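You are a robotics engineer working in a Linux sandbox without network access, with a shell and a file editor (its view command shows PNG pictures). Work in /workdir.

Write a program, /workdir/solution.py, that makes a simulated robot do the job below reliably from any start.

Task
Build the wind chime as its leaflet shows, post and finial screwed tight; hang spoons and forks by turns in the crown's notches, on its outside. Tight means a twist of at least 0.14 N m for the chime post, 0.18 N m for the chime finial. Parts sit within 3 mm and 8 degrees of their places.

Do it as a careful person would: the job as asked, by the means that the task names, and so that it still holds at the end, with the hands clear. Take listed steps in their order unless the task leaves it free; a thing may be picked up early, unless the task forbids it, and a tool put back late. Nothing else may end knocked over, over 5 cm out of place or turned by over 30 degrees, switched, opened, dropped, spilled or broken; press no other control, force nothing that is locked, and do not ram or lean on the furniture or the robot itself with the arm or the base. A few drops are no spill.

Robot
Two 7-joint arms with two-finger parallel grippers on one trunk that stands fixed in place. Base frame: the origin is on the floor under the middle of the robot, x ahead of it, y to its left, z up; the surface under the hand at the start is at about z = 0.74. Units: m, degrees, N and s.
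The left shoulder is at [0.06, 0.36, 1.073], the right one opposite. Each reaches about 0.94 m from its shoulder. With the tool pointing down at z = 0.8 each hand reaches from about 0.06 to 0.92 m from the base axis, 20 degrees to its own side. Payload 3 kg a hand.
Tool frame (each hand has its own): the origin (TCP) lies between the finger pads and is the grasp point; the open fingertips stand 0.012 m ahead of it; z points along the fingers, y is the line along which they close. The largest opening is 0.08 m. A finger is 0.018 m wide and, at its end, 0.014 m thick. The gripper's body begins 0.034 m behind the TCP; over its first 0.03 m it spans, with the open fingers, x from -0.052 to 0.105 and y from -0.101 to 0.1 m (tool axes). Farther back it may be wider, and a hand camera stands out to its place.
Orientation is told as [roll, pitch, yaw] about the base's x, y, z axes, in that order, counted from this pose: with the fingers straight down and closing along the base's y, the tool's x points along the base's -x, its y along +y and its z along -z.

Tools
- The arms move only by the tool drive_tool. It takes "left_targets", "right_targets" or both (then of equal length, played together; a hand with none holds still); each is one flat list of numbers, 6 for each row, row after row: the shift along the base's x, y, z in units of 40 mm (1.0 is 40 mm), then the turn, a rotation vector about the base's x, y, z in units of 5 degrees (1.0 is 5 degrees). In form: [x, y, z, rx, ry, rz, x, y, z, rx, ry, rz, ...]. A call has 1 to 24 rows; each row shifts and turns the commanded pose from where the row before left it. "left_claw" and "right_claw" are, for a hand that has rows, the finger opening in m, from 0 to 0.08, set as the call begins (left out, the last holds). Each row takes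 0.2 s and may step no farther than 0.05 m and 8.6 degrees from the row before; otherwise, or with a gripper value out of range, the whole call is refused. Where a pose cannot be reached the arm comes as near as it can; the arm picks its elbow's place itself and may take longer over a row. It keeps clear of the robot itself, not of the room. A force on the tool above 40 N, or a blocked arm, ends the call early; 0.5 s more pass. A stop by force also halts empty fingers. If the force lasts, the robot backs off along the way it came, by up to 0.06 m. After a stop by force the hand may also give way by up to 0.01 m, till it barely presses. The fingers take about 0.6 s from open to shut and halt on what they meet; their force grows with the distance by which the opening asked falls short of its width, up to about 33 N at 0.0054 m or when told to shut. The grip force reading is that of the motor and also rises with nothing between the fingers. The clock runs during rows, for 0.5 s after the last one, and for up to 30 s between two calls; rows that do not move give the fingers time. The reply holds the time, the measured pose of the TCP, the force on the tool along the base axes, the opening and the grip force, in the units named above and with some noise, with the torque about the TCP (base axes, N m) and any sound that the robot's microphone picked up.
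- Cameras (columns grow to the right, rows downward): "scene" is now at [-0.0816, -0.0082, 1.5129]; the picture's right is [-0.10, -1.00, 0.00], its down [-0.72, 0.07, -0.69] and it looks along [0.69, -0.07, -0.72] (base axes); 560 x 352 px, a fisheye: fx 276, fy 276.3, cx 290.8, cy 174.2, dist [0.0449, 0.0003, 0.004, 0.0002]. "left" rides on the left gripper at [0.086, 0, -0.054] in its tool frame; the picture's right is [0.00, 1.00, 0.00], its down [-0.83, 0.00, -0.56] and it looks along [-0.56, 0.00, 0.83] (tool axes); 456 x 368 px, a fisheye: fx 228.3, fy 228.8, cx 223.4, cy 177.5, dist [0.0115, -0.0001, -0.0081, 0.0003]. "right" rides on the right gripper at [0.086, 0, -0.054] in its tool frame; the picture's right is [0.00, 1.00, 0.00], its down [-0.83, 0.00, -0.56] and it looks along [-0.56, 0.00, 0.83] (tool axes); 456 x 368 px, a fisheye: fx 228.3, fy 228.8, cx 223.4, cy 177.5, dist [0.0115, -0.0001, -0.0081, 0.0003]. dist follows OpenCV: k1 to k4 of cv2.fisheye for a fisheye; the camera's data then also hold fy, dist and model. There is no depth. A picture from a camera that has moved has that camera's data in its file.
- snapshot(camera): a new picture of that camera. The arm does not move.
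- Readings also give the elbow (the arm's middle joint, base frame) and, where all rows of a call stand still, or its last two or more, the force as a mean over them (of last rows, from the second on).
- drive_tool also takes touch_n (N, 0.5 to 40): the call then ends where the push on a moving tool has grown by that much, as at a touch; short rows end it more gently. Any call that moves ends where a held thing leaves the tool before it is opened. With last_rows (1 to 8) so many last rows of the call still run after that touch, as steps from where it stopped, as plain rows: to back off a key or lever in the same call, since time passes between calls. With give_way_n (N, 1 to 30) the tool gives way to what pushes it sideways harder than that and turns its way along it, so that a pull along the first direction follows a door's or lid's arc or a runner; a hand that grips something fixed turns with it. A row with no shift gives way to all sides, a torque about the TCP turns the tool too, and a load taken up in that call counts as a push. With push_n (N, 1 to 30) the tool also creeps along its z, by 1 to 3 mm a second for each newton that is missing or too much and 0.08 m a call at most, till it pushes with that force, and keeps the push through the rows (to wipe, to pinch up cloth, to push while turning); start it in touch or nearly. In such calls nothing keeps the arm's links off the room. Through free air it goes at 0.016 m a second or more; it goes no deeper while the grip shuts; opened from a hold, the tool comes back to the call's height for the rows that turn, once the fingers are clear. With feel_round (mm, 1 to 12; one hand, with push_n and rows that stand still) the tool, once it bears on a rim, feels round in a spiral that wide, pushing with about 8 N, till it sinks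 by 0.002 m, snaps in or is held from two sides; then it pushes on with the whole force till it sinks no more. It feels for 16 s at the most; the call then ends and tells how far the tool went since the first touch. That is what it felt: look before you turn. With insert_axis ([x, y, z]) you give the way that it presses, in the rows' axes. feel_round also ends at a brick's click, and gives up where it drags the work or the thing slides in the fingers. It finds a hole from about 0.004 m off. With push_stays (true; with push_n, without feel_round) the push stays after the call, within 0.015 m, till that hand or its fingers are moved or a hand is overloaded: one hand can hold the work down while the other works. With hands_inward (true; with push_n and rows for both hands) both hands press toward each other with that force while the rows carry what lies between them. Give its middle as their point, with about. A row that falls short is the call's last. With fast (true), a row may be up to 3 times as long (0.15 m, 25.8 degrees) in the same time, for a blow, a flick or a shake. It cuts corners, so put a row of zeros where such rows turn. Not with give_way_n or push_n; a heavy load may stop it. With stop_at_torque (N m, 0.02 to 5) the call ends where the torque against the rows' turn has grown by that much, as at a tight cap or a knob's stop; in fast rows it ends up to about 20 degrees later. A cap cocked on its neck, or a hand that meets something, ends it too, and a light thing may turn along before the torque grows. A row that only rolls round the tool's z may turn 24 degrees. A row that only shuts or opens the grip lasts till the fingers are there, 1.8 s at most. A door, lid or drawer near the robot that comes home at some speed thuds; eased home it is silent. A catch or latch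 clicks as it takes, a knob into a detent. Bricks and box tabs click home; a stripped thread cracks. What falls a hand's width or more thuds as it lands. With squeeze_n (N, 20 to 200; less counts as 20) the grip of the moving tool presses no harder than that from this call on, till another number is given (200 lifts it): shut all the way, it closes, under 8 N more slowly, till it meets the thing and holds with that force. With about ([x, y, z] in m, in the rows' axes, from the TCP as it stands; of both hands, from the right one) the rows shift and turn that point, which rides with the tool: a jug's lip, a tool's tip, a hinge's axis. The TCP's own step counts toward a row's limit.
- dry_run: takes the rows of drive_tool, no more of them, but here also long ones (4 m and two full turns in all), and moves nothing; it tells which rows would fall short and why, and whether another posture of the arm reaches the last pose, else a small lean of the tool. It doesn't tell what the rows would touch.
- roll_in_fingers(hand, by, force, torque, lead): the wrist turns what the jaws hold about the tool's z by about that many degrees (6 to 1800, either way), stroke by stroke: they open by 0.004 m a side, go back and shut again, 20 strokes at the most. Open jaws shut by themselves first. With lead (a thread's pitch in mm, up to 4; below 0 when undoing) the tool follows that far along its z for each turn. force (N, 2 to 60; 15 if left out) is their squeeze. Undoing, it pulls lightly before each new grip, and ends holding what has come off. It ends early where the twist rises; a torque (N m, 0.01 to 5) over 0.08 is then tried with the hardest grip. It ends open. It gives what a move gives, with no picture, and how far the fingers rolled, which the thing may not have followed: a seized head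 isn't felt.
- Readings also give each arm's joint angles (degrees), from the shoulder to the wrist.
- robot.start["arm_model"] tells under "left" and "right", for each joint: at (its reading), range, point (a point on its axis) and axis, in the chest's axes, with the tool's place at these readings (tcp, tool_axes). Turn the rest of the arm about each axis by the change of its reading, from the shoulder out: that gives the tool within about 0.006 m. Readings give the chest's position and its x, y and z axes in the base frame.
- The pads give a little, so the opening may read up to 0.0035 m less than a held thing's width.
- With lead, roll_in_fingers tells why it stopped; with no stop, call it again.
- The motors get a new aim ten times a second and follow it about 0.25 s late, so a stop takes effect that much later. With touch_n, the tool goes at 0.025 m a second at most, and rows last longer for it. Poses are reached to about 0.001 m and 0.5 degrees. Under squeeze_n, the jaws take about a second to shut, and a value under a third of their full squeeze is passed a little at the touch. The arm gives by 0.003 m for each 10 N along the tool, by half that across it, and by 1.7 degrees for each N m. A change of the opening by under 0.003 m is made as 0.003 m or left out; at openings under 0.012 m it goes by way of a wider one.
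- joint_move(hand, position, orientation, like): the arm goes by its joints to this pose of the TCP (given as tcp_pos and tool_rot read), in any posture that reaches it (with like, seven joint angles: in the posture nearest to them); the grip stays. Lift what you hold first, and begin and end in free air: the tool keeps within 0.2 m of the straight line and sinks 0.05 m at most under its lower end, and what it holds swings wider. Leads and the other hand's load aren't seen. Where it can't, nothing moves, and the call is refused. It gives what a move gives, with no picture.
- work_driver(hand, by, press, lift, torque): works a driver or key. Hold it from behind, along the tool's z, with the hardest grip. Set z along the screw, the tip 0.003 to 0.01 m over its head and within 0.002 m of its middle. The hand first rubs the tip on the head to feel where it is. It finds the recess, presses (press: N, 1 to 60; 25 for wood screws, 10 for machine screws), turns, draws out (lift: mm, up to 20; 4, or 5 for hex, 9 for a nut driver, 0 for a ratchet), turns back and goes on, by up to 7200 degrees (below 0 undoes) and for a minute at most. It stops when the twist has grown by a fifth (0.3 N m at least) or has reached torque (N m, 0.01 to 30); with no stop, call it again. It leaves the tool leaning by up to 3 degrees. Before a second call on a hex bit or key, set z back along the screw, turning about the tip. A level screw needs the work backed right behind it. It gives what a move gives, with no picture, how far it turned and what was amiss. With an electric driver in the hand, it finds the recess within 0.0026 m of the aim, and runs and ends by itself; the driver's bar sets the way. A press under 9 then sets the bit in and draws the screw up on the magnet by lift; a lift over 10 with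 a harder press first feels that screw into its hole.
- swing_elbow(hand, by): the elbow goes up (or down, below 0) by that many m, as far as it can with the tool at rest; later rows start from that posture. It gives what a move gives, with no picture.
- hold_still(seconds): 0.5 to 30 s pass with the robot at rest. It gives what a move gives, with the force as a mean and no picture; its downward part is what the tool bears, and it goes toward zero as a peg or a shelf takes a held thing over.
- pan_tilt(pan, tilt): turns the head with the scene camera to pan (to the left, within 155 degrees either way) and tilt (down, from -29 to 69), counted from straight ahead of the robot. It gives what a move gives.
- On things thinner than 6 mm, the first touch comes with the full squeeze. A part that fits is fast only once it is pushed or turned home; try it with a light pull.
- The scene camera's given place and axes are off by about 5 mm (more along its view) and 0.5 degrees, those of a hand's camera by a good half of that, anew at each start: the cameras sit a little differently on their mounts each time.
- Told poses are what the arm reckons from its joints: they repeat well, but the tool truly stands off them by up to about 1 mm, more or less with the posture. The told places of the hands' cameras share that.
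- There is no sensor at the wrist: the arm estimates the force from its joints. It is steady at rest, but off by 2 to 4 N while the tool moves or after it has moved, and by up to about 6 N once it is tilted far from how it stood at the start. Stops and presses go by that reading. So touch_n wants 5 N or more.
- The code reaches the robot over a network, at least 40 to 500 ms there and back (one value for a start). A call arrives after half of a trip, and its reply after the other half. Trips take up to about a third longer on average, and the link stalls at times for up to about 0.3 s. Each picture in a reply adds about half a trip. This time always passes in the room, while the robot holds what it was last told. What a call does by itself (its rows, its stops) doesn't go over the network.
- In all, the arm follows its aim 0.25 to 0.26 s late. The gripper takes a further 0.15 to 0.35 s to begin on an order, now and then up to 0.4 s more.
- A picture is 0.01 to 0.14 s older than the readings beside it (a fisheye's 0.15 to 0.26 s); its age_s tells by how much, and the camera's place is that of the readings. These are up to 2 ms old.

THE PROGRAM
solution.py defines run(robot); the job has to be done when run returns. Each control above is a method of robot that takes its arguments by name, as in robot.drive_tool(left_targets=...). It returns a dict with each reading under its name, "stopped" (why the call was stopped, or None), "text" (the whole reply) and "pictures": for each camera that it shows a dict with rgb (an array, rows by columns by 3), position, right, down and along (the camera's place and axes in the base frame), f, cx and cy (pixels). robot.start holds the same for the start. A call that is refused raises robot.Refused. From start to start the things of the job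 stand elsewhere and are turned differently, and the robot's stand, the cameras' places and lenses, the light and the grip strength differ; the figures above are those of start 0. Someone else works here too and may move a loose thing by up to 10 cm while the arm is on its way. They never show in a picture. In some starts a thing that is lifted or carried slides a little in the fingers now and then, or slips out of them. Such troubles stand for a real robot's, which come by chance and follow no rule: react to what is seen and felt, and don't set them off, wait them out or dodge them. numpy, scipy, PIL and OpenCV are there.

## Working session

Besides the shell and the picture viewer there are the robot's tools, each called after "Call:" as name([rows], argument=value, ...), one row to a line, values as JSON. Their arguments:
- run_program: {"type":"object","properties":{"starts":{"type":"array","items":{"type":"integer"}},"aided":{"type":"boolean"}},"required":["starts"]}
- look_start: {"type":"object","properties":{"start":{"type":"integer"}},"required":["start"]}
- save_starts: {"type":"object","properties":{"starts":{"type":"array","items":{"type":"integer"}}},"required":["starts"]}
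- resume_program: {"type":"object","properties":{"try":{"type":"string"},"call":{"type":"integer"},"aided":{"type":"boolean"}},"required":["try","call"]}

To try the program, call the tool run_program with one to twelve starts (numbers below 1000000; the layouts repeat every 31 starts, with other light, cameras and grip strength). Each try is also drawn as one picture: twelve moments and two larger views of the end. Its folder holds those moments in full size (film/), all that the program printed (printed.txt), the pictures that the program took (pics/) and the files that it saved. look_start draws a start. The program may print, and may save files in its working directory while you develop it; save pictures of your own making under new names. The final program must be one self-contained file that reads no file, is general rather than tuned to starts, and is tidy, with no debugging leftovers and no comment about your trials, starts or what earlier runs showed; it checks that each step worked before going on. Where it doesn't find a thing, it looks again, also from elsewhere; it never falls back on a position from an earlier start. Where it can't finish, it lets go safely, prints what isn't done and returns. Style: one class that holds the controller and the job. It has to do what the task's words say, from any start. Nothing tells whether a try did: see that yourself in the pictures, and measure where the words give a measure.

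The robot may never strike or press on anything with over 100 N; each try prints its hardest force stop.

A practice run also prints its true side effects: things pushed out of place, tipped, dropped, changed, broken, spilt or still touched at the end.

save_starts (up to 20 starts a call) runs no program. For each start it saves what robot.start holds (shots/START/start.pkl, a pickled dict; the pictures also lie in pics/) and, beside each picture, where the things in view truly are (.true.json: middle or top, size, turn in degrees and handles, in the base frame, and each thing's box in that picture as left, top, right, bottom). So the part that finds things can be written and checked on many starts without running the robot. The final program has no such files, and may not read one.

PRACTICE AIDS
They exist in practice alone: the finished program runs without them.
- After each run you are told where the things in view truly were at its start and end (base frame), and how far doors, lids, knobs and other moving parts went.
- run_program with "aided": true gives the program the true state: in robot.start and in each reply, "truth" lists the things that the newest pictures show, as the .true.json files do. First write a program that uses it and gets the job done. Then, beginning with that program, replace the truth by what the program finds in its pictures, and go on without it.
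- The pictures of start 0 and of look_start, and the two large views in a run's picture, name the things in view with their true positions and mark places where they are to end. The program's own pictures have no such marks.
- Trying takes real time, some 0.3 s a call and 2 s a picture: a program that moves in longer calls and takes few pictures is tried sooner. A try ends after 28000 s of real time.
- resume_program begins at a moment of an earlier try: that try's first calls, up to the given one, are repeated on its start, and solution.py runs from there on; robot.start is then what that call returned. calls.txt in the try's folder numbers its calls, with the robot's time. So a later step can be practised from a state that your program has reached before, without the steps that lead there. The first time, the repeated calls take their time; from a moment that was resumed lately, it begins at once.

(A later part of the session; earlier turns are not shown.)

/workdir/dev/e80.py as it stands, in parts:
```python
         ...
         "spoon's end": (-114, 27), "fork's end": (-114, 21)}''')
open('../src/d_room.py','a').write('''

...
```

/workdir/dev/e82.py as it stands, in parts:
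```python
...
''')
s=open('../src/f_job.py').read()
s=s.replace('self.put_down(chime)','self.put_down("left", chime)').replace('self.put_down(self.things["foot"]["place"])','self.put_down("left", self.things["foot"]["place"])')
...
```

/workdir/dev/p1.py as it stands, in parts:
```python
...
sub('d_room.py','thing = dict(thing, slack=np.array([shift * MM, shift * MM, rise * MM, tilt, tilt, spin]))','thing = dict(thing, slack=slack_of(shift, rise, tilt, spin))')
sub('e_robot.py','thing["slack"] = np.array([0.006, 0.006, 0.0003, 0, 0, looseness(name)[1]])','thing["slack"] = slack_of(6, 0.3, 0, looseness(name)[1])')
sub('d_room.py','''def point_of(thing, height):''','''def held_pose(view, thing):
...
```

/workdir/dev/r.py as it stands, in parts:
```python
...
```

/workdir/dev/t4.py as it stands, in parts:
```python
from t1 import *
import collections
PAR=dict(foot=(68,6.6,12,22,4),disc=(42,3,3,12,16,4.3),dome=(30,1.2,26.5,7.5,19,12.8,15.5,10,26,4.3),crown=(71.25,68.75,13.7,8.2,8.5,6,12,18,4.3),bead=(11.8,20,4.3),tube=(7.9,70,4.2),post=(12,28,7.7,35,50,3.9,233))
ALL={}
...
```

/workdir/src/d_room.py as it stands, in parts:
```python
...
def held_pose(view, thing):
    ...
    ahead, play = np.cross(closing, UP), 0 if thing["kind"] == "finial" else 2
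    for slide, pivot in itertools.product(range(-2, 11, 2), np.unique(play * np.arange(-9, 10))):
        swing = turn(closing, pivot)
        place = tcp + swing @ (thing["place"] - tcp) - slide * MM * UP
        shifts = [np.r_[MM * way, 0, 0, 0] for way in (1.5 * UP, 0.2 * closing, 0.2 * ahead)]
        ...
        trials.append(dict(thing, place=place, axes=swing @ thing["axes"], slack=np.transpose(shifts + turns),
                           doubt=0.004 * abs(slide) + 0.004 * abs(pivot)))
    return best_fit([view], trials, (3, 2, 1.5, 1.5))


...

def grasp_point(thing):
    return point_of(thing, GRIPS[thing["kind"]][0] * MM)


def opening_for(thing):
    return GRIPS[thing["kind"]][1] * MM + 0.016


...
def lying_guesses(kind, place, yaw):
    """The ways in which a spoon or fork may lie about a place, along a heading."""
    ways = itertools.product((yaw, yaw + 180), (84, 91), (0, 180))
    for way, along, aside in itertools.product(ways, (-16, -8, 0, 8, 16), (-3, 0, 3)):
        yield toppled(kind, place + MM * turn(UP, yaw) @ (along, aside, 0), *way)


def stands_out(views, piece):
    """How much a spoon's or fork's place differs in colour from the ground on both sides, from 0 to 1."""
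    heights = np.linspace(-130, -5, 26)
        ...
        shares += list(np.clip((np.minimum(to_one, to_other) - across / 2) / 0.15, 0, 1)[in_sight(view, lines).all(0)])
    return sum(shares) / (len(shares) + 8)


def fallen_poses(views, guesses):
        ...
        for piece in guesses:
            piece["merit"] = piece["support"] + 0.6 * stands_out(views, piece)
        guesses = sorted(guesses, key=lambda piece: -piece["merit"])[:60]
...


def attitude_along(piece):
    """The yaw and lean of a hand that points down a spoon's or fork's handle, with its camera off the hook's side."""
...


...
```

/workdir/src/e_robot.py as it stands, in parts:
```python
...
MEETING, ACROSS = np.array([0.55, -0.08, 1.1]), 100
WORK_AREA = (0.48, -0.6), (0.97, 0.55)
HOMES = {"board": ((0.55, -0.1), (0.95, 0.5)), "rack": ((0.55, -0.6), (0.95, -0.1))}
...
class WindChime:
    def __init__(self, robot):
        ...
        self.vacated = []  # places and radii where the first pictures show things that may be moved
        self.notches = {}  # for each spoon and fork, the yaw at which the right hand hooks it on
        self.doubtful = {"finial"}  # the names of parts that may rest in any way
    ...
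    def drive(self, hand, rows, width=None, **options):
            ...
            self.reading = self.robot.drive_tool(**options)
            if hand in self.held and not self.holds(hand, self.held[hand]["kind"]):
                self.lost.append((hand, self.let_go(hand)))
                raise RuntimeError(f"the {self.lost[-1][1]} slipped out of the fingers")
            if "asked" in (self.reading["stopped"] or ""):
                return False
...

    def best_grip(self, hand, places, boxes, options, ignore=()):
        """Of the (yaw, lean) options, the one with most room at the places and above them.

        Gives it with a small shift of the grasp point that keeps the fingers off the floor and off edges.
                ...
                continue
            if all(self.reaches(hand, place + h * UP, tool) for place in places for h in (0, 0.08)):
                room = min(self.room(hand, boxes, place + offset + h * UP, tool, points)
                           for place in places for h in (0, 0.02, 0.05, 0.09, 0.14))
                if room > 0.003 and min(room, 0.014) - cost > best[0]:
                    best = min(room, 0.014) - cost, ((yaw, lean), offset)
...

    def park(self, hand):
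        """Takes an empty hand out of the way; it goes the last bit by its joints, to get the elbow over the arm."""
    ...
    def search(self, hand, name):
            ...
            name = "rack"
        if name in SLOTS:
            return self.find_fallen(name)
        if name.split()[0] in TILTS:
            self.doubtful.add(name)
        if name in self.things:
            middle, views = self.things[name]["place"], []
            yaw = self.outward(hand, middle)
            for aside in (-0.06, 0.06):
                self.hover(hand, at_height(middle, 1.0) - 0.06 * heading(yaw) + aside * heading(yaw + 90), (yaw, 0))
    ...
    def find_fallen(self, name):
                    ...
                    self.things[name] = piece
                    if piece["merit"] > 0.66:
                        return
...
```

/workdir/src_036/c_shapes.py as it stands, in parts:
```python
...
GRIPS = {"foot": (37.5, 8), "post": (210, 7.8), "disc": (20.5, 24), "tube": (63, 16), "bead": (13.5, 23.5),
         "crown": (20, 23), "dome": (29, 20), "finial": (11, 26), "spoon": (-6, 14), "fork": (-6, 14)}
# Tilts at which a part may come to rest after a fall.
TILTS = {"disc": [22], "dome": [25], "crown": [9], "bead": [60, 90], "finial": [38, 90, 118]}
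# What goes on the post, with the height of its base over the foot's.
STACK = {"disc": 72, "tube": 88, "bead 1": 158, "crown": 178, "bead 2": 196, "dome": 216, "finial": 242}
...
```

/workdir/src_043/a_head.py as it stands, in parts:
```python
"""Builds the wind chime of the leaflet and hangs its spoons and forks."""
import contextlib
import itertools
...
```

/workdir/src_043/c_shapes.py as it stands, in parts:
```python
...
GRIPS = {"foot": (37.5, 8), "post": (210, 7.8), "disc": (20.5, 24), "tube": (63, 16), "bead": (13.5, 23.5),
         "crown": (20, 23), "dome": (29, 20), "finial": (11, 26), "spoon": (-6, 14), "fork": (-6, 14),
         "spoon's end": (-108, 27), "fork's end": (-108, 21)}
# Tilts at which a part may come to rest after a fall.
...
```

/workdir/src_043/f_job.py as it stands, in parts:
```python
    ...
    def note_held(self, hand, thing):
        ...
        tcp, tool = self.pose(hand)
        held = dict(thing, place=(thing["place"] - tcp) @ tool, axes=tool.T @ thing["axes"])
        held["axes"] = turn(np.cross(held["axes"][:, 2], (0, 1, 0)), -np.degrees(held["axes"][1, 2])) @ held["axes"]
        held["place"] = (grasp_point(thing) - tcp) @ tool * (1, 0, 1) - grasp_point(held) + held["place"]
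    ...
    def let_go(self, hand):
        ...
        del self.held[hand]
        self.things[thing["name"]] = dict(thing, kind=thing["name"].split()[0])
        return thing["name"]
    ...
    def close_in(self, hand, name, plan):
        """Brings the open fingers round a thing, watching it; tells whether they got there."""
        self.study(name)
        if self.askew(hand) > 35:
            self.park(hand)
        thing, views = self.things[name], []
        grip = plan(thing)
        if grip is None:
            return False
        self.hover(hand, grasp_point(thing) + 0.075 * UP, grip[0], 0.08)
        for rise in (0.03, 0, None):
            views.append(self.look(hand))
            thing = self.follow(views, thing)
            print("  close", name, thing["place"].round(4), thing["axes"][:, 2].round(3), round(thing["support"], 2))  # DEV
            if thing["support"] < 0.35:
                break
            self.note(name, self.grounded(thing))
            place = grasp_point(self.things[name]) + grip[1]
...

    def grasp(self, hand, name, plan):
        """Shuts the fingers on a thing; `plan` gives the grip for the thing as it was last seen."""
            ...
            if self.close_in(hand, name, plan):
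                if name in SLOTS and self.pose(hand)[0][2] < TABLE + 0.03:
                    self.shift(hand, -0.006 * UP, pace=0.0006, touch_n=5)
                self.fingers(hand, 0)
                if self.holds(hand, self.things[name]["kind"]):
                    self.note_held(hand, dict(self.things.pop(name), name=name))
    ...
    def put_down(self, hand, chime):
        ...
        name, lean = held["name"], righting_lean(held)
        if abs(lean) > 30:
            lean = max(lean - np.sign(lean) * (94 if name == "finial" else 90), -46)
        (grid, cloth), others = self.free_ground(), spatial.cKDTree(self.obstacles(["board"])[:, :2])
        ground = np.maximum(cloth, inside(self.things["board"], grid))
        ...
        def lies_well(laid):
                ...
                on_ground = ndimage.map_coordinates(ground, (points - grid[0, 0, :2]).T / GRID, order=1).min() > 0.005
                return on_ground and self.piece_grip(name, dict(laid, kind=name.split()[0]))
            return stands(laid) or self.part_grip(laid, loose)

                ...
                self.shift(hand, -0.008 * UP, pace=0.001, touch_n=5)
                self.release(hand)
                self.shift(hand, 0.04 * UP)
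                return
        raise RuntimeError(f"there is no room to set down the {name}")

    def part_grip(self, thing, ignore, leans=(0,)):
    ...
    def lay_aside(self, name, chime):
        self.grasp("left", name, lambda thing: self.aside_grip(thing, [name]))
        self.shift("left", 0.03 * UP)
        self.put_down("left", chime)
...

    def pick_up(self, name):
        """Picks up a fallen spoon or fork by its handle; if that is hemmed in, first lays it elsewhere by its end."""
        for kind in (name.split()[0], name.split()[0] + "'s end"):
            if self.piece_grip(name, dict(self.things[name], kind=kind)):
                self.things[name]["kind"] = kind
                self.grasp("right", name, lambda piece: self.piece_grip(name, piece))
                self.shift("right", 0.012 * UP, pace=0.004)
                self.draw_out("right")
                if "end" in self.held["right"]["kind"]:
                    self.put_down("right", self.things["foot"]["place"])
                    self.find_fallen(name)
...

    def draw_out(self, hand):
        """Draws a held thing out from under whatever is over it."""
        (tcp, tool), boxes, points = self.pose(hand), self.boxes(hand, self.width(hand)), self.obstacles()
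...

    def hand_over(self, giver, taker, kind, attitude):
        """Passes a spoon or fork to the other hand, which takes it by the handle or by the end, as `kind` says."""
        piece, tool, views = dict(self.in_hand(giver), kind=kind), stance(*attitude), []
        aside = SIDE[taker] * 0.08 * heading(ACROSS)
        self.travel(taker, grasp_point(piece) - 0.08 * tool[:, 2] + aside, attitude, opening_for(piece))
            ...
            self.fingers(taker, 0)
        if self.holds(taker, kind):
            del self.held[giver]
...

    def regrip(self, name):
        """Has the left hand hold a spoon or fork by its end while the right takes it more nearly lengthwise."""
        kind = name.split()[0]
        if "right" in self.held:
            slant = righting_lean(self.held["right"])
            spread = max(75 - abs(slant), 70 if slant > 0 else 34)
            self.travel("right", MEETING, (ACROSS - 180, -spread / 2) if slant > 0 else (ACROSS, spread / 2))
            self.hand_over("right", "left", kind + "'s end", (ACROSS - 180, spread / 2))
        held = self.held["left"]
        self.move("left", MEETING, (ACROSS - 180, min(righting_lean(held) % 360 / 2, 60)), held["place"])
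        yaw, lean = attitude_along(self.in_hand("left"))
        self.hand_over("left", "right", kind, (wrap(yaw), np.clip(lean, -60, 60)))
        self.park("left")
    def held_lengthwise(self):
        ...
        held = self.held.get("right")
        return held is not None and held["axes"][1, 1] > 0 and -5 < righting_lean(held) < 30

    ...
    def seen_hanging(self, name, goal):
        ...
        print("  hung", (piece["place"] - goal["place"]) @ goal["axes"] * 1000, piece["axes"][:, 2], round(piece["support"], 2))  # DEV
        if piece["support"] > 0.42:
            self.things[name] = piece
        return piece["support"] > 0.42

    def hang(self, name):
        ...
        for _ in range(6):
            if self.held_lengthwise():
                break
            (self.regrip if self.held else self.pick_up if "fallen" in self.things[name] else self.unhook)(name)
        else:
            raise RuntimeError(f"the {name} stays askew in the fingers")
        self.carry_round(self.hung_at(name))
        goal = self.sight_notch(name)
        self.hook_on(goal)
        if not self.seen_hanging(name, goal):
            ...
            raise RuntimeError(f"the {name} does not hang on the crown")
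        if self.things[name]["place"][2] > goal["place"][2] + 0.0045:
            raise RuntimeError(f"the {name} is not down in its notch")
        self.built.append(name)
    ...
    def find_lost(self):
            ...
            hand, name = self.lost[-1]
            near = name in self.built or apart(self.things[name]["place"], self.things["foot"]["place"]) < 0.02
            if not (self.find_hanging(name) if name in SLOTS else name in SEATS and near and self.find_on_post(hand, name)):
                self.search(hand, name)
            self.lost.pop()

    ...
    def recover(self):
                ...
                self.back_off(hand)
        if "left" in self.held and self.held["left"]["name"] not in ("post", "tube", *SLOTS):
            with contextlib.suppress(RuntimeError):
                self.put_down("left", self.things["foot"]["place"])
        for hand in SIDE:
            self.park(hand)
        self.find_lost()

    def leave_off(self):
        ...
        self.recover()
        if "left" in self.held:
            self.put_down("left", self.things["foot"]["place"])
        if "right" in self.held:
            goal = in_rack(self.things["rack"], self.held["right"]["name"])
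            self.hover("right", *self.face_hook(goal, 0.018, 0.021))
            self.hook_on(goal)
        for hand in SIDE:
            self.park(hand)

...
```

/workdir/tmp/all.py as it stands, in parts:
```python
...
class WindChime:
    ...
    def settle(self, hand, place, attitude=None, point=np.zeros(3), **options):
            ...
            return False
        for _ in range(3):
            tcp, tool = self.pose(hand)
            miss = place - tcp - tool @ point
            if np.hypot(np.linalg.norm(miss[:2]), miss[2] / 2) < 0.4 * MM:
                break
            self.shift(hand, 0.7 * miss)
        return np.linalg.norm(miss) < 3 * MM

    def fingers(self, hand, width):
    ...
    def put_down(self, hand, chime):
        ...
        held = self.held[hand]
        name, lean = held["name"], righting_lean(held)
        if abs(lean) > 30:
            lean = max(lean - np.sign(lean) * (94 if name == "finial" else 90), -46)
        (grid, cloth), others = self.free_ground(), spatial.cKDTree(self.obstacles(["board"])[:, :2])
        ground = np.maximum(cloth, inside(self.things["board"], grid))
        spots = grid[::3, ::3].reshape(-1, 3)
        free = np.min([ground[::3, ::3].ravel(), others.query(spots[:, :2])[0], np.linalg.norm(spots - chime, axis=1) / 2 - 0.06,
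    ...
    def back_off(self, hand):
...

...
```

```bash
cd /workdir/dev && cat kin.py | head -30; python - <<'E'
from r import *
import kin,inspect
m=pickle.load(open('/workdir/shots/0/start.pkl','rb'))['arm_model']['right']
def pts(q):
    P=np.array(m['point'],float); A=np.array(m['axis'],float); tcp=np.array(m['tcp'],float); P=np.vstack([P,tcp])
    for i in range(7):
        R=turn(A[i],q[i]-m['at'][i]); P[i+1:]=(P[i+1:]-P[i])@R.T+P[i]; A[i+1:]=A[i+1:]@R.T
    return P+[0,0,1.073]
print(pts([-10,62,40,84,-47,51,-118]).round(3)[[3,4,6,7]])
S=pickle.load(open('/workdir/runs/042_start70/state_671.pkl','rb'))
print(S['things']['rack']['place'],bearing(S['things']['rack']['axes'][:,0]),S['things']['foot']['place'],S['wall'])
print(forearm_balls(np.array([.06,-.36,1.073]),np.array([.718,-.1034,.761]),stance(162.7,0)).round(3))
E
```

```text
import numpy as np,cv2
from scipy.spatial.transform import Rotation as Rot
def skew(a): return np.array([[0,-a[2],a[1]],[a[2],0,-a[0]],[-a[1],a[0],0]])
class Arm:
    def __init__(s,m,chest):
        s.at=np.array(m['at']); s.lo,s.hi=np.array(m['range']).T
        s.point=np.array(m['point'])+chest; s.axis=np.array(m['axis']); s.axis/=np.linalg.norm(s.axis,axis=1)[:,None]
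        s.tcp=np.array(m['tcp'])+chest; s.tool=Rot.from_matrix(np.array(m['tool_axes']).T).as_matrix()
        s.K=np.array([skew(a) for a in s.axis]); s.KK=s.K@s.K
    def fk(s,q):
        a=np.radians(q-s.at)[:,None,None]; Rs=np.eye(3)+np.sin(a)*s.K+(1-np.cos(a))*s.KK
        R=np.eye(3); t=np.zeros(3); P=np.empty((7,3)); A=np.empty((7,3))
        for i in range(7):
            P[i]=R@s.point[i]+t; A[i]=R@s.axis[i]; R=R@Rs[i]; t=P[i]-R@s.point[i]
        return R@s.tcp+t,R@s.tool,P,A
    def ik(s,p,R,q,margin=6):
        q=np.array(q,float)
        for _ in range(60):
            a,B,P,A=s.fk(q); e=np.r_[p-a,0.3*cv2.Rodrigues(R@B.T)[0][:,0]]
            if e@e<1e-7: return q
            J=np.vstack([np.cross(A,a-P).T,0.3*A.T])
            g=J.T@e; J[:,((q<=s.lo+margin)&(g<0))|((q>=s.hi-margin)&(g>0))]=0
            d=np.degrees(J.T@np.linalg.solve(J@J.T+2e-4*np.eye(6),e))
            q=np.clip(q+d*min(1,15/np.abs(d).max()),s.lo+margin,s.hi-margin)
        return None
def aim(az,tilt,flip=False):
    R=rpy(0,-tilt,az)
    return R@np.diag([-1.,-1,1]) if flip else R
[[ 0.373 -0.361  1.166]
 [ 0.653 -0.167  0.97 ]
 [ 0.716 -0.105  0.864]
 [ 0.717 -0.105  0.764]]
[ 0.7377 -0.3278  0.7404] -19.552737696972148 [0.6018 0.001  0.7399] -0.5949999999999998
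[[ 0.636 -0.135  0.968]
 [ 0.651 -0.173  0.968]
 [ 0.663 -0.205  0.968]
 [ 0.622 -0.21   1.013]
 [ 0.58  -0.211  1.057]
 [ 0.535 -0.207  1.102]
 [ 0.487 -0.193  1.147]]
```

```bash
cd /workdir && sed -n 1138,1165p runs/042_start70/log.txt | grep -a "drive\|>>\|view\|Trouble" | sed 's/ Tz.*q / q /' | cut -c1-150; grep -a "side effects" -A1 runs/042_start70/*.txt | head -3 | cut -c1-300
```

```text
      .673 drive r t1454 [0.7019, -0.1014, 0.9693] [-0.1, 0.1, 136.1] F [-0.2, 1.2, -1.0] q -15 41 48 89 -33 65 -96
      .674 drive r t1456 [0.7044, -0.1014, 0.9698] [-0.1, 0.2, 162.9] F [-0.7, 1.3, -1.1] q -18 43 52 88 -36 66 -122
      .675 drive r t1458 [0.7042, -0.1003, 0.8372] [-0.1, -0.2, 162.9] F [-0.9, 0.4, 0.2] q -14 54 45 89 -44 56 -118
      view 108
      .677 drive r t1460 [0.716, -0.1043, 0.7928] [0.3, -0.1, 162.8] F [-1.5, 0.1, -0.8] q -11 59 42 85 -46 54 -118
      view 109
      .679 drive r t1463 [0.7181, -0.1034, 0.7609] [-0.3, 0.5, 162.7] F [-2.2, 1.0, -0.7] q -10 62 40 84 -47 51 -118
    >> 679 the right forearm leant on something, up to 16 N
      view 110
      .681 drive r t1465 [0.7176, -0.1046, 0.759] [0.0, 0.5, 162.4] F [-1.9, 0.4, -1.6] q -10 63 40 83 -47 51 -117
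    >> 681 the right forearm leant on something, up to 23 N
      .682 drive r t1466 [0.7174, -0.1045, 0.7587] [0.0, 0.5, 162.4] F [-1.8, 0.4, -1.6] q -10 63 40 84 -47 51 -117
    >> 682 the right forearm leant on something, up to 23 N
      .683 drive r t1467 [0.7175, -0.1046, 0.7583] [-0.1, 0.6, 162.3] F [-0.9, 0.6, -1.2] q -10 63 39 83 -47 51 -117
    >> 683 the right forearm leant on something, up to 31 N
    >> 683 hardest press of base, trunk or arm so far: 31 N
      .684 drive r t1468 [0.7178, -0.1044, 0.7579] [-0.1, 0.7, 162.3] F [-0.8, 0.4, -1.4] q -9 63 39 83 -47 51 -117
    >> 684 the right forearm leant on something, up to 34 N
    >> 684 hardest press of base, trunk or arm so far: 34 N
      .685 drive r t1471 [0.7197, -0.1125, 0.7676] [-0.6, 1.1, 162.1] F [-0.5, 2.7, -0.9] q -11 61 40 85 -47 50 -117
    >> 685 the right forearm leant on something, up to 43 N
    >> 685 hardest press of base, trunk or arm so far: 43 N
    >> 685 stops so far: 1
    >> 685 stopped in row 9 (right hand): the arm was blocked (forearm on something outside); the commanded pose is now the measured one
Trouble: the right hand met something
```

```bash
cd /workdir && for f in runs/0{27,30,34,36,43}_*/log.txt; do grep -a "drive\|Trouble.*slipped" $f | awk -v f=${f:5:11} '/Trouble/{split(prev,a," w "); split(a[2],b," "); printf "%s%s:%s ", $3, (b[1]>0?"@"f:""), b[1]} {prev=$0}'; done; echo; grep -a -B12 "Trouble.*slipped" runs/042_start71/log.txt | grep -a -B3 -A3 "left the tool" | grep -a "drive l\|left the\|drive r" | sed 's/ F \[.*Tz//; s/ q .*//' | cut -c1-130 | head; grep -n "GRIPS\|'s end" src/*.py | cut -c1-140
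```

```text
finial:0.0 fork@027_start11:0.0801 finial:0.0 finial@027_start12:0.0148 finial:0.0 bead:0.0 fork:0.0 fork:0.0 finial:0.0 tube:0.0 finial:0.0 bead:0.0 disc:0.0 finial:0.0 dome:0.0 spoon:0.0 bead:0.0 bead:0.0 finial:0.0 finial@034_start42:0.0138 finial:0.0 finial:0.0 disc:0.0 finial@036_start48:0.0116 finial@036_start48:0.005 crown:0.0 crown:0.0 finial:0.0 finial:0.0 spoon:0.0 finial:0.0 finial:0.0 tube:0.0 tube:0.0 tube:0.0 spoon:0.0 spoon:0.0 finial:0.0 fork:0.0 finial:0.0 fork:0.0 tube:0.0 dome:0.0 dome:0.0 spoon:0.0 
src/c_shapes.py:84:GRIPS = {"foot": (37.5, 8), "post": (210, 7.8), "disc": (20.5, 24), "tube": (63, 16), "bead": (13.5, 23.5),
src/c_shapes.py:86:         "spoon's end": (-108, 27), "fork's end": (-108, 21)}
src/d_room.py:79:    return point_of(thing, GRIPS[thing["kind"]][0] * MM)
src/d_room.py:83:    return GRIPS[thing["kind"]][1] * MM + 0.016
src/f_job.py:16:        return abs(self.width(hand) + 0.001 - GRIPS[kind][1] * MM) < 0.0035
src/f_job.py:263:        over = foot + (height + 0.025 + GRIPS[name.split()[0]][0] * MM) * UP
src/f_job.py:562:        for kind in (name.split()[0], name.split()[0] + "'s end"):
src/f_job.py:629:            self.hand_over("right", "left", kind + "'s end", (ACROSS - 180, spread / 2))
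```

```bash
cd /workdir/dev && cat > t98.py <<'E'
from r import *
R=[]
for run in ['043_start%d'%s for s in (73,75,79,81,84)]+['042_start%d'%s for s in range(67,73)]+['036_start50','036_start56','036_start52']:
    L=views(run); seen=set()
    for k,r in enumerate(L):
        if 'seen_hanging' not in r['stage'] or k+1==len(L): continue
        name=r['stage'].split('seen_hanging ')[1]; v=mk(r); lost='find_hanging' in r['stage']
        yaw=bearing(r['tool'][:,1])-90; cr=r['things']['crown']
        onrack=apart(r['tcp'],cr['place'])>.12
        if onrack: goal=in_rack(r['things']['rack'],name)
        else:
            yaw+=wrap(bearing(cr['axes'][:,0])-yaw,45); goal=new_thing(name.split()[0],cr['place']-.0745*heading(yaw)+.035*UP,yaw)
        if (name,lost,onrack) in seen: continue
        seen.add((name,lost,onrack))
        p=max((relocate([v],dict(goal,place=goal['place']+z*UP),2.5,1.5,3,3,7) for z in (0,.005)),key=lambda t:t['support'])
        R.append((lost,p['support'],stands_out([v],p),onrack))
R=np.array(R,float)
for f,n in ((R[:,1],'sup'),(R[:,2],'ridge'),(R[:,1]+.3*R[:,2],'.3'),(R[:,1]+.6*R[:,2],'.6')):
    print(n,'hung low',np.sort(f[R[:,0]==0])[:8].round(2),'lost high',np.sort(f[R[:,0]==1])[::-1][:12].round(2))
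print(len(R),R[:,0].sum())
E
python t98.py
```

```text
sup hung low [0.53 0.54 0.55 0.55 0.56 0.56 0.57 0.57] lost high [0.65 0.38 0.37 0.37 0.34 0.34 0.34 0.34 0.33 0.33 0.32 0.31]
ridge hung low [0.51 0.53 0.55 0.58 0.59 0.61 0.64 0.65] lost high [0.69 0.49 0.46 0.46 0.45 0.45 0.43 0.42 0.41 0.41 0.4  0.4 ]
.3 hung low [0.72 0.72 0.77 0.77 0.77 0.78 0.78 0.79] lost high [0.86 0.49 0.48 0.46 0.46 0.45 0.45 0.45 0.45 0.44 0.44 0.43]
.6 hung low [0.89 0.91 0.98 0.98 0.99 0.99 0.99 1.  ] lost high [1.07 0.61 0.59 0.59 0.59 0.58 0.56 0.56 0.56 0.56 0.56 0.56]
136 82.0
```

```bash
cd /workdir/dev && python - <<'E'
from ed import *
def rep(f,a,b,n=1):
    p='../src/'+f; s=open(p).read(); assert s.count(a)>=1,(f,a); assert n==0 or s.count(a)==n,(f,a,s.count(a)); open(p,'w').write(s.replace(a,b))
rep('c_shapes.py','''"spoon": (-6, 14), "fork": (-6, 14),
         "spoon's end": (-108, 27), "fork's end": (-108, 21)}''','''"spoon": (-6, 14), "fork": (-6, 14)}
# Other grasp points and widths: the bowl or the tines, and places along the handle.
ENDS = {"spoon": (MM * np.array([8, 0, -114]), 0.027), "fork": (MM * np.array([8, 0, -116]), 0.021)}
NECKS = [(MM * np.array([x, 0, z]), width * MM) for x, z, width in ((0, -16, 14), (0, -45, 8), (4, -70, 5))]''')
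rep('d_room.py','''def grasp_point(thing):
    return point_of(thing, GRIPS[thing["kind"]][0] * MM)


def opening_for(thing):
    return GRIPS[thing["kind"]][1] * MM + 0.016
''','''def grip_of(thing):
    """The grasp point in a thing's own axes and its width there: the usual ones, unless it has others for now."""
    height, width = GRIPS[thing["kind"]]
    return thing.get("grip", (height * MM * UP, width * MM))


def grasp_point(thing):
    return thing["place"] + thing["axes"] @ grip_of(thing)[0]


def opening_for(thing):
    return grip_of(thing)[1] + 0.016


def without(thing, *keys):
    return {key: value for key, value in thing.items() if key not in keys}
''')
rep('d_room.py','''def stands_out(views, piece):
    """How much a spoon's or fork's place differs in colour from the ground on both sides, from 0 to 1."""''','''def likeness(views, piece):
    """How well a fitted spoon or fork lies on edges, and stands out in colour from the ground on both sides."""''')
rep('d_room.py','return sum(shares) / (len(shares) + 8)','return piece["support"] + 0.6 * sum(shares) / (len(shares) + 8)')
rep('d_room.py','piece["support"] + 0.6 * stands_out(views, piece)','likeness(views, piece)')
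rep('d_room.py','''    ways = itertools.product((yaw, yaw + 180), (84, 91), (0, 180))
    for way, along, aside in itertools.product(ways, (-16, -8, 0, 8, 16), (-3, 0, 3)):
        yield toppled(kind, place + MM * turn(UP, yaw) @ (along, aside, 0), *way)''','''    rests = [*itertools.product((84, 91), (0, 180)), (90, 90), (90, -90), (62, 180), (73, 180)]
    for toward, rest, along, aside in itertools.product((yaw, yaw + 180), rests, (-16, -8, 0, 8, 16), (-3, 0, 3)):
        yield toppled(kind, place + MM * turn(UP, yaw) @ (along, aside, 0), toward, *rest)''')
rep('d_room.py','''    for slide, pivot in itertools.product(range(-2, 11, 2), np.unique(play * np.arange(-9, 10))):
        swing = turn(closing, pivot)
''','''    ways = list(itertools.product(range(-2, 11, 2), np.unique(play * np.arange(-9, 10)), [0]))
    if thing["kind"] in ENDS:
        ways += itertools.product((0, 3, 6), range(-12, 13, 4), (-10, -7, -4, 4, 7, 10))
    for slide, pivot, roll in ways:
        swing = turn(ahead, roll) @ turn(closing, pivot)
''')
rep('d_room.py','doubt=0.004 * abs(slide) + 0.004 * abs(pivot)))','doubt=0.004 * (abs(slide) + abs(pivot) + abs(roll))))')
rep('d_room.py','''def attitude_along(piece):''','''def pinches(thing):
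    """Any ways of getting the fingers round a fallen thing, the surest first: grip, opening and yaws."""
    if thing["kind"] not in ENDS:
        middle = (middle_of(thing) - thing["place"]) @ thing["axes"]
        span = 2 * np.linalg.norm(surface(thing) - middle_of(thing), axis=1).max()
        yield (middle, span), min(span + 0.012, 0.08), range(-220, 241, 10)
        return
    yaw = attitude_along(thing)[0]
    for askew in (0, 15, 30, 45, 60):
        for point, width in [ENDS[thing["kind"]]] * (askew < 20) + NECKS:
            opening = (width + 0.018 * np.sin(np.radians(askew))) / np.cos(np.radians(askew)) + 0.012
            yield (point, width), opening, [yaw + 180 * k + aside for k in range(-1, 4) for aside in {askew, -askew}]


def attitude_along(piece):''')

# ---- e_robot
rep('e_robot.py','''            if hand in self.held and not self.holds(hand, self.held[hand]["kind"]):
                self.lost.append((hand, self.let_go(hand)))
                raise RuntimeError(f"the {self.lost[-1][1]} slipped out of the fingers")
''','''            self.check_grip(hand)
            if "leant on" in self.reading["text"]:
                raise RuntimeError(f"the {hand} arm touches something")
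''')
rep('e_robot.py','''    def best_grip(self, hand, places, boxes, options, ignore=()):
        """Of the (yaw, lean) options, the one with most room at the places and above them.
''','''    def best_grip(self, hand, places, boxes, options, ignore=(), aslant=False):
        """Of the (yaw, lean) options, the one with most room at the places and above them, or else behind the tool.
''')
rep('e_robot.py','''            if all(self.reaches(hand, place + h * UP, tool) for place in places for h in (0, 0.08)):
                room = min(self.room(hand, boxes, place + offset + h * UP, tool, points)
                           for place in places for h in (0, 0.02, 0.05, 0.09, 0.14))
''','''            out = -tool[:, 2] if aslant else UP
            if all(self.reaches(hand, place + h * out, tool) and not (aslant and self.bends_back(hand, place + h * out, tool))
                   for place in places for h in (0, 0.08)):
                room = min(self.room(hand, boxes, place + offset + h * out, tool, points)
                           for place in places for h in (0, 0.02, 0.05, 0.09, 0.14))
''')
rep('e_robot.py','''    def park(self, hand):''','''    def raise_elbow(self, hand):
        """Brings the elbow back over the arm if it has swung aside, so that the forearm is where it is reckoned."""
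        if self.askew(hand) > 25:
            self.reading = self.robot.swing_elbow(hand=hand, by=0.1)

    def park(self, hand):''')
rep('e_robot.py','''        self.notches = {}''','''        self.awkward = set()  # the names of what could not be picked up as it lies
        self.notches = {}''')
rep('e_robot.py','if piece["merit"] > 0.66:','if piece["merit"] > 0.68:')

# ---- f_job
rep('f_job.py','''        held = dict(thing, place=(thing["place"] - tcp) @ tool, axes=tool.T @ thing["axes"])
        held["axes"] = turn''','''        held = dict(without(thing, "fallen", "laid"), place=(thing["place"] - tcp) @ tool, axes=tool.T @ thing["axes"])
        held["axes"] = turn''')
method('f_job.py','holds','''    def holds(self, hand, thing):
        return self.width(hand) > EMPTY and abs(self.width(hand) + 0.001 - grip_of(thing)[1]) < 0.0035

    def check_grip(self, hand):
        """Notices when a held thing has left the fingers or has turned in them."""
        held = self.held.get(hand)
        if held is None or self.holds(hand, held):
            return
        self.reading = self.robot.hold_still(seconds=1.0)
        if self.width(hand) > EMPTY and apart(self.pose(hand)[0], self.things.get("foot", self.in_hand(hand))["place"]) > 0.03:
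            held["grip"] = grip_of(held)[0], self.width(hand) + 0.001
            raise RuntimeError(f"the {held['name']} has turned in the fingers")
        self.lost.append((hand, self.let_go(hand)))
        raise RuntimeError(f"the {held['name']} slipped out of the fingers")
''')
rep('f_job.py','self.things[thing["name"]] = dict(thing, kind=thing["name"].split()[0])','self.things[thing["name"]] = without(thing, "grip")')
rep('f_job.py','''        self.hover(hand, grasp_point(thing) + 0.075 * UP, grip[0], 0.08)
''','''        self.hover(hand, grasp_point(thing) + 0.075 * UP, grip[0], 0.08)
        if "fallen" in thing:
            self.raise_elbow(hand)
''')
rep('f_job.py','''            if thing["support"] < 0.35:
                break
            self.note(name, self.grounded(thing))''','''            if thing["support"] < (0.27 if "fallen" in thing else 0.35):
                break
            self.note(name, self.grounded(thing))''')
rep('f_job.py','''    def grasp(self, hand, name, plan):''','''    def shut(self, hand, name):
        """Shuts the fingers; round a lying spoon or fork they first go down till they touch."""
        if name in SLOTS and self.pose(hand)[0][2] < TABLE + 0.03:
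            self.shift(hand, -0.006 * UP, pace=0.0006, touch_n=5)
        self.fingers(hand, 0)

    def grasp(self, hand, name, plan):''')
rep('f_job.py','''                if name in SLOTS and self.pose(hand)[0][2] < TABLE + 0.03:
                    self.shift(hand, -0.006 * UP, pace=0.0006, touch_n=5)
                self.fingers(hand, 0)
                if self.holds(hand, self.things[name]["kind"]):''','''                self.shut(hand, name)
                if self.holds(hand, self.things[name]):''')
rep('f_job.py','''        if abs(lean) > 30:
            lean = max(lean - np.sign(lean) * (94 if name == "finial" else 90), -46)
''','''        if "grip" in held and name not in SLOTS:
            lean = np.clip(self.attitude(hand)[1], -46, 26)
        elif abs(lean) > 30 or name in SLOTS:
            lean = np.clip(lean - (1 if lean > -20 else -1) * (94 if name == "finial" else 90), -46, 26 + 64 * (name not in SLOTS))
''')
rep('f_job.py','''                return on_ground and self.piece_grip(name, dict(laid, kind=name.split()[0]))
            return stands(laid) or self.part_grip(laid, loose)''','''                return on_ground and self.piece_grip(name, dict(without(laid, "grip"), fallen=True))
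            return "grip" in laid or stands(laid) or self.part_grip(laid, loose)''')
rep('f_job.py','''                self.release(hand)
                self.shift(hand, 0.04 * UP)
                return
        raise RuntimeError(f"there is no room to set down the {name}")
''','''                self.things[self.release(hand)]["laid"] = True
                if "grip" in held or name in SLOTS:
                    self.lost.append((hand, name))
                self.shift(hand, 0.04 * UP)
                return
        raise RuntimeError(f"there is no room to set down the {name}")

    def draw_out(self, hand):
        """Lifts a held thing a little and draws it out from under whatever is over it."""
        self.shift(hand, 0.012 * UP, pace=0.004)
        (tcp, tool), boxes, points = self.pose(hand), self.boxes(hand, self.width(hand)), self.obstacles()

        def merit(way):
            path = [*np.linspace(0.3 * way, way, 4), *(way + rise * UP for rise in np.arange(0.02, 0.25, 0.02))]
            room = min(self.room(hand, boxes, tcp + step, tool, points) for step in path)
            return min(room, 0.008) * self.reaches(hand, tcp + way + 0.1 * UP, tool) - 0.02 * np.linalg.norm(way)

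        self.shift(hand, max((far * heading(a) for far in (0, 0.03, 0.06, 0.1) for a in range(0, 360, 20)), key=merit))

    def fetch(self, name, chime):
        """Pinches a fallen thing that is hemmed in, in any way, and lays it on a free patch."""
        thing, hands = self.things[name], sorted(SIDE, reverse=name in SLOTS)
        for hand, (grip, opening, yaws) in itertools.product(hands, pinches(thing)):
            place = grasp_point(dict(thing, grip=grip))
            place[2] = max(place[2], self.floor(place) + 0.0055)
            options = list(itertools.product(yaws, range(-46, 27, 8)))
            way = self.best_grip(hand, [place], hand_boxes(opening), options, [name], True)
            if way:
                break
        else:
            raise RuntimeError(f"the {name} is out of reach")
        print("  pinch", hand, grip, opening, way)  # DEV
        place, out = place + way[1], -stance(*way[0])[:, 2]
        for other in SIDE:
            self.park(other)
        self.hover(hand, place + 0.14 * out, way[0], opening)
        self.move(hand, place + 0.14 * out)
        self.raise_elbow(hand)
        self.move(hand, place + 0.03 * out, pace=0.02)
        self.settle(hand, place, pace=0.004, touch_n=7)
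        self.shut(hand, name)
        if self.width(hand) < EMPTY:
            self.lost.append((hand, name))
            raise RuntimeError(f"the {hand} hand misses the {name}")
        self.note_held(hand, dict(self.things.pop(name), name=name, grip=(grip[0], self.width(hand) + 0.001)))
        self.draw_out(hand)
        self.put_down(hand, chime)
        self.park(hand)
        self.find_lost()
''')
rep('f_job.py','''        self.grasp("left", name, lambda thing: self.aside_grip(thing, [name]))
''','''        self.study(name)
        if not self.aside_grip(self.things[name], [name]):
            return self.fetch(name, chime)
        self.grasp("left", name, lambda thing: self.aside_grip(thing, [name]))
''')
s=open('../src/f_job.py').read()
a=s.index('    def draw_out(self, hand):\n        """Draws'); b=s.index('    def hand_over')
open('../src/f_job.py','w').write(s[:a]+s[b:])
method('f_job.py','pick_up','''    def pick_up(self, name):
        """Picks up a fallen spoon or fork by its handle; if it lies badly for that, lays it elsewhere."""
        if name in self.awkward or not self.piece_grip(name, self.things[name]):
            self.awkward.discard(name)
            return self.fetch(name, self.things["foot"]["place"])
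        self.awkward.add(name)
        self.grasp("right", name, lambda piece: self.piece_grip(name, piece))
        self.draw_out("right")
        self.awkward.discard(name)
''')
rep('f_job.py','''    def hand_over(self, giver, taker, kind, attitude):
        """Passes a spoon or fork to the other hand, which takes it by the handle or by the end, as `kind` says."""
        piece, tool, views = dict(self.in_hand(giver), kind=kind), stance(*attitude), []
''','''    def hand_over(self, giver, taker, attitude):
        """Passes a spoon or fork to the other hand; the left takes it by its end, the right by its handle."""
        piece, tool, views = without(self.in_hand(giver), "grip"), stance(*attitude), []
        if taker == "left":
            piece["grip"] = ENDS[piece["kind"]]
''')
rep('f_job.py','if self.holds(taker, kind):','if self.holds(taker, piece):')
rep('f_job.py','''    def regrip(self, name):
        """Has the left hand hold a spoon or fork by its end while the right takes it more nearly lengthwise."""
        kind = name.split()[0]
        if "right" in self.held:
            slant = righting_lean(self.held["right"])
            spread = max(75 - abs(slant), 70 if slant > 0 else 34)
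            self.travel("right", MEETING, (ACROSS - 180, -spread / 2) if slant > 0 else (ACROSS, spread / 2))
            self.hand_over("right", "left", kind + "'s end", (ACROSS - 180, spread / 2))
''','''    def regrip(self):
        """Has the left hand hold a spoon or fork by its end while the right takes it more nearly lengthwise."""
        if "right" in self.held:
            slant = righting_lean(self.held["right"])
            spread = max(75 - abs(slant), 70 if slant > 0 else 34)
            self.travel("right", MEETING, (ACROSS - 180, -spread / 2) if slant > 0 else (ACROSS, spread / 2))
            self.hand_over("right", "left", (ACROSS - 180, spread / 2))
''')
rep('f_job.py','self.hand_over("left", "right", kind, (wrap','self.hand_over("left", "right", (wrap')
rep('f_job.py','return held is not None and held["axes"][1, 1] > 0 and','return held is not None and "grip" not in held and held["axes"][1, 1] > 0 and')
rep('f_job.py','''        if piece["support"] > 0.42:
            self.things[name] = piece
        return piece["support"] > 0.42''','''        there = likeness([view], piece) > 0.7
        if there:
            self.things[name] = piece
        return there''')
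rep('f_job.py','''            (self.regrip if self.held else self.pick_up if "fallen" in self.things[name] else self.unhook)(name)
''','''            if self.held:
                self.regrip()
            else:
                (self.pick_up if "fallen" in self.things[name] else self.unhook)(name)
''')
rep('f_job.py','''        if self.things[name]["place"][2] > goal["place"][2] + 0.0045:
''','''        _, aside, above = (point_of(self.things[name], -0.03) - point_of(goal, -0.03)) @ goal["axes"]
        if abs(aside) > 0.0027 or above > 0.0048:
''')
rep('f_job.py','''            near = name in self.built or apart(self.things[name]["place"], self.things["foot"]["place"]) < 0.02
            if not (self.find_hanging(name) if name in SLOTS else name in SEATS and near and self.find_on_post(hand, name)):
                self.search(hand, name)
''','''            if name in SLOTS:
                found = "laid" not in self.things[name] and self.find_hanging(name)
            else:
                near = name in self.built or apart(self.things[name]["place"], self.things["foot"]["place"]) < 0.02
                found = name in SEATS and near and self.find_on_post(hand, name)
            if not found:
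                self.search(hand, name)
''')
rep('f_job.py','''        if "left" in self.held and self.held["left"]["name"] not in ("post", "tube", *SLOTS):
            with contextlib.suppress(RuntimeError):
                self.put_down("left", self.things["foot"]["place"])
        for hand in SIDE:
            self.park(hand)
''','''        for hand in sorted(SIDE, key=lambda other: other in self.held):
            held = self.held.get(hand)
            if held and ("grip" in held or not (held["name"] in ("post", "tube") or self.held_lengthwise())):
                with contextlib.suppress(RuntimeError):
                    self.put_down(hand, self.things["foot"]["place"])
            self.park(hand)
''')
rep('f_job.py','''        if "left" in self.held:
            self.put_down("left", self.things["foot"]["place"])
        if "right" in self.held:
            goal = in_rack(self.things["rack"], self.held["right"]["name"])
            self.hover("right", *self.face_hook(goal, 0.018, 0.021))
            self.hook_on(goal)
        for hand in SIDE:
            self.park(hand)''','''        if self.held_lengthwise():
            goal = in_rack(self.things["rack"], self.held["right"]["name"])
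            self.hover("right", *self.face_hook(goal, 0.018, 0.021))
            self.hook_on(goal)
        for hand in SIDE:
            if hand in self.held:
                self.put_down(hand, self.things["foot"]["place"])
            self.park(hand)''')
rep('e_robot.py','''WORK_AREA =''','''EMPTY = 0.0008  # the opening under which shut fingers hold nothing
WORK_AREA =''')
E
cat ed.py | head -20; cd ..; dev/build.sh dev; grep -n "holds(" src/*.py | cut -c1-120
```

```text
import re,glob
def _p(path): return glob.glob('/workdir/src/'+path.replace('.py','')+'*.py')[0]
def sub(path, old, new):
    path=_p(path); s=open(path).read(); assert s.count(old)==1,(path,s.count(old),old[:70]); open(path,'w').write(s.replace(old,new))
def method(path, name, new):
    """replace a whole method (or function) by name"""
    path=_p(path); s=open(path).read()
    m=re.search(r'^( *)def %s\(' % name, s, re.M); ind=m.group(1)
    e=re.compile(r'^(?: {0,%d})\S' % len(ind), re.M).search(s, s.index('\n', m.start())+1)
    end=e.start() if e else len(s)
    tail=s[m.start():end]; blanks=tail[len(tail.rstrip('\n')):]
    open(path,'w').write(s[:m.start()]+(new.strip('\n')+blanks if new.strip() else '')+s[end:])
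2178 solution.py
src/f_job.py:15:    def holds(self, hand, thing):
src/f_job.py:21:        if held is None or self.holds(hand, held):
src/f_job.py:83:                if self.holds(hand, self.things[name]):
src/f_job.py:667:        if self.holds(taker, piece):
```

```bash
cd /workdir/dev && cat >> ed.py <<'E'
def rep(f,a,b,n=1):
    p=_p(f); s=open(p).read(); assert s.count(a)==n,(f,a[:60],s.count(a)); open(p,'w').write(s.replace(a,b))
E
python - <<'E'
from ed import *
rep('f_job','''        name, lean = held["name"], righting_lean(held)
        if "grip" in held and name not in SLOTS:
            lean = np.clip(self.attitude(hand)[1], -46, 26)
        elif abs(lean) > 30 or name in SLOTS:
            lean = np.clip(lean - (1 if lean > -20 else -1) * (94 if name == "finial" else 90), -46, 26 + 64 * (name not in SLOTS))
''','''        name, lean = held["name"], laying_lean(held, self.attitude(hand)[1])
''')
s=open('../src/d_room.py').read()
s+='''

def laying_lean(held, lean):
    """The lean at which a hand, now at some lean, sets down what it holds: standing if it can, else lying level."""
    upright = righting_lean(held)
    if held["kind"] in ENDS:
        return np.clip(wrap(upright + 100, 180) - 10, -46, 26)
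    if "grip" in held:
        return np.clip(lean, -46, 26)
    if abs(upright) > 30:
        return max(upright - np.sign(upright) * (94 if held["kind"] == "finial" else 90), -46)
    return upright
'''
open('../src/d_room.py','w').write(s)
rep('e_robot','''    def best_grip(self''','''    def headroom(self, hand, boxes, tcp, tool, points):
        """The least room on the way straight up."""
        return min(self.room(hand, boxes, tcp + rise * UP, tool, points) for rise in np.arange(0, 0.25, 0.02))

    def best_grip(self''')
rep('e_robot','self.awkward = set()  # the names of what could not be picked up as it lies','self.misses = collections.Counter()  # by name, how often a fallen thing was reached for in vain')
method('f_job','draw_out','''    def draw_out(self, hand):
        """Lifts a held thing a little and draws it out from under whatever is over it."""
        self.shift(hand, 0.012 * UP, pace=0.004)
        (tcp, tool), boxes, points = self.pose(hand), self.boxes(hand, self.width(hand)), self.obstacles()

        def merit(way):
            room = min(self.headroom(hand, boxes, tcp + way, tool, points),
                       *(self.room(hand, boxes, tcp + share * way, tool, points) for share in (0.3, 0.5, 0.75)))
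            return min(room, 0.008) * self.reaches(hand, tcp + way + 0.1 * UP, tool) - 0.02 * np.linalg.norm(way)

        self.shift(hand, max((far * heading(a) for far in (0, 0.03, 0.06, 0.1) for a in range(0, 360, 20)), key=merit))

    def pinch_ways(self, name):
        """The ways in which either hand can get its fingers round a fallen thing: hand, grip, opening, pose."""
        thing, hands = self.things[name], sorted(SIDE, reverse=name in SLOTS)
        for hand, (grip, opening, yaws) in itertools.product(hands, pinches(thing)):
            place = grasp_point(dict(thing, grip=grip))
            place[2] = max(place[2], self.floor(place) + 0.0055)
            options = list(itertools.product(yaws, range(-46, 27, 8)))
            way = self.best_grip(hand, [place], hand_boxes(opening), options, [name], True)
            if way:
                yield hand, grip, opening, place + way[1], way[0]
''')
method('f_job','fetch','''    def fetch(self, name, chime):
        """Pinches a fallen thing that is hemmed in and lays it on a free patch; after a miss it tries another way."""
        ways = list(itertools.islice(self.pinch_ways(name), self.misses[name] + 1))
        if not ways:
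            self.lost.append(("right" if name in SLOTS else "left", name))
            raise RuntimeError(f"the {name} is out of reach")
        hand, grip, opening, place, attitude = ways[-1]
        print("  pinch", hand, grip, opening, place, attitude)  # DEV
        out = -stance(*attitude)[:, 2]
        self.misses[name] += 1
        for other in SIDE:
            self.park(other)
        self.lost.append((hand, name))
        self.hover(hand, place + 0.14 * out, attitude, opening)
        self.move(hand, place + 0.14 * out)
        self.raise_elbow(hand)
        self.move(hand, place + 0.03 * out, pace=0.02)
        self.settle(hand, place, pace=0.004, touch_n=7)
        self.shut(hand, name)
        if self.width(hand) < EMPTY:
            raise RuntimeError(f"the {hand} hand misses the {name}")
        self.lost.pop()
        self.note_held(hand, dict(self.things.pop(name), name=name, grip=(grip[0], self.width(hand) + 0.001)))
        self.draw_out(hand)
        self.put_down(hand, chime)
        self.misses[name] = 0
        self.park(hand)
        self.find_lost()
''')
method('f_job','pick_up','''    def pick_up(self, name):
        """Picks up a fallen spoon or fork by its handle; if it lies badly for that, lays it elsewhere."""
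        if self.misses[name] % 2 or not self.piece_grip(name, self.things[name]):
            return self.fetch(name, self.things["foot"]["place"])
        self.misses[name] += 1
        self.grasp("right", name, lambda piece: self.piece_grip(name, piece))
        self.draw_out("right")
        self.misses[name] = 0
''')
rep('f_job','''        elif self.room(hand, hand_boxes(0.08), *self.pose(hand), self.obstacles()) < 0.02:
            self.fingers(hand, min(max(self.width(hand), 0.04), 0.08))
            self.shift(hand, -0.05 * self.pose(hand)[1][:, 2], pace=0.005, touch_n=10, squeeze_n=200)
''','''            return
        for _ in range(3):
            (tcp, tool), width = self.pose(hand), np.clip(self.width(hand), 0.04, 0.08)
            if self.headroom(hand, hand_boxes(width), tcp, tool, self.obstacles()) > 0.015:
                return
            self.fingers(hand, width)
            self.shift(hand, -0.05 * tool[:, 2], pace=0.005, touch_n=10, squeeze_n=200)
''')
rep('a_head','import contextlib','import collections\nimport contextlib')
E
head -20 ../src/a_head.py; cat > t99.py <<'E'
from t84 import *
D+= [('043_start75',0,'fork 4',None),('043_start79',0,'fork 1',None)]
import re
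for i,(run,n,name,S) in enumerate(D):
    if i%2!=int(sys.argv[1]): continue
    if S is None:
        f=sorted(glob.glob('/workdir/runs/%s/state_*.pkl'%run),key=lambda f:int(re.findall(r'state_(\d+)',f)[0]))[-3]; S=pickle.load(open(f,'rb'))
    c=ctl(S); p=c.things[name]; p['kind']=name.split()[0]; t0=time.time()
    top=c.piece_grip(name,p); w=next(c.pinch_ways(name),None)
    print(i,name,'t%d'%attitude_along(p)[1],'top' if top else '-',w and (w[0][0],round(w[1][0][2]*1000),round(w[2]*1000),np.round(w[4]).tolist()),'%.0fs'%(time.time()-t0),end=' | ',flush=True)
E
python t99.py 0 > ../tmp/o0 & python t99.py 1 > ../tmp/o1; wait; cat ../tmp/o0 ../tmp/o1
```

```text
"""Builds the wind chime of the leaflet and hangs its spoons and forks."""
import collections
import contextlib
import itertools

import cv2
import numpy as np
from scipy import linalg, ndimage, spatial
from scipy.spatial.transform import Rotation

MM = 0.001
TABLE = 0.74
GRID = 0.004
UP = np.array([0.0, 0.0, 1.0])
FINGERS_DOWN = np.diag([-1.0, 1.0, -1.0])


# ---------------------------------------------------------------- geometry

def unit(v):
0 spoon 3 t89 - ('r', -114, 39, [-6.0, 10.0]) 0s | 2 fork 4 t21 top ('r', -16, 50, [-51.0, 2.0]) 3s | 4 spoon 4 t89 top ('r', -114, 39, [26.0, 10.0]) 0s | 6 fork 3 t-88 top ('r', -16, 26, [3.0, 2.0]) 0s | 8 spoon 3 t89 top ('r', -16, 26, [8.0, -6.0]) 0s | 10 fork 3 t21 top ('r', -16, 50, [-37.0, 10.0]) 3s | 12 spoon 2 t83 - ('r', -114, 45, [85.0, 2.0]) 1s | 14 fork 2 t-88 - ('r', -116, 33, [53.0, -22.0]) 1s | 16 spoon 3 t90 top ('r', -114, 39, [155.0, -46.0]) 0s | 18 fork 3 t21 top ('r', -16, 50, [-68.0, 10.0]) 3s | 20 spoon 1 t83 - ('r', -70, 22, [167.0, 18.0]) 5s | 22 fork 1 t85 - None 2s | 24 fork 4 t0 top ('r', -116, 33, [100.0, 18.0]) 0s | 1 fork 1 t-89 - None 7s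 | 3 spoon 3 t89 top ('r', -114, 39, [205.0, -46.0]) 0s | 5 fork 2 t21 - ('r', -16, 50, [-21.0, 10.0]) 3s | 7 fork 4 t-88 - ('r', -16, 26, [64.0, 26.0]) 1s | 9 fork 2 t78 - None 6s | 11 spoon 1 t-87 - ('r', -114, 39, [163.0, 2.0]) 3s | 13 fork 1 t84 - ('r', -116, 33, [121.0, 2.0]) 0s | 15 fork 3 t21 top ('r', -16, 50, [26.0, 10.0]) 3s | 17 spoon 4 t86 top ('r', -16, 26, [-10.0, -6.0]) 0s | 19 fork 4 t-86 - None 7s | 21 spoon 2 t84 - ('r', -114, 39, [89.0, 2.0]) 1s | 23 fork 3 t22 top ('r', -16, 50, [18.0, 10.0]) 3s | 25 fork 1 t0 top ('r', -116, 33, [-96.0, -22.0]) 0s | 
```

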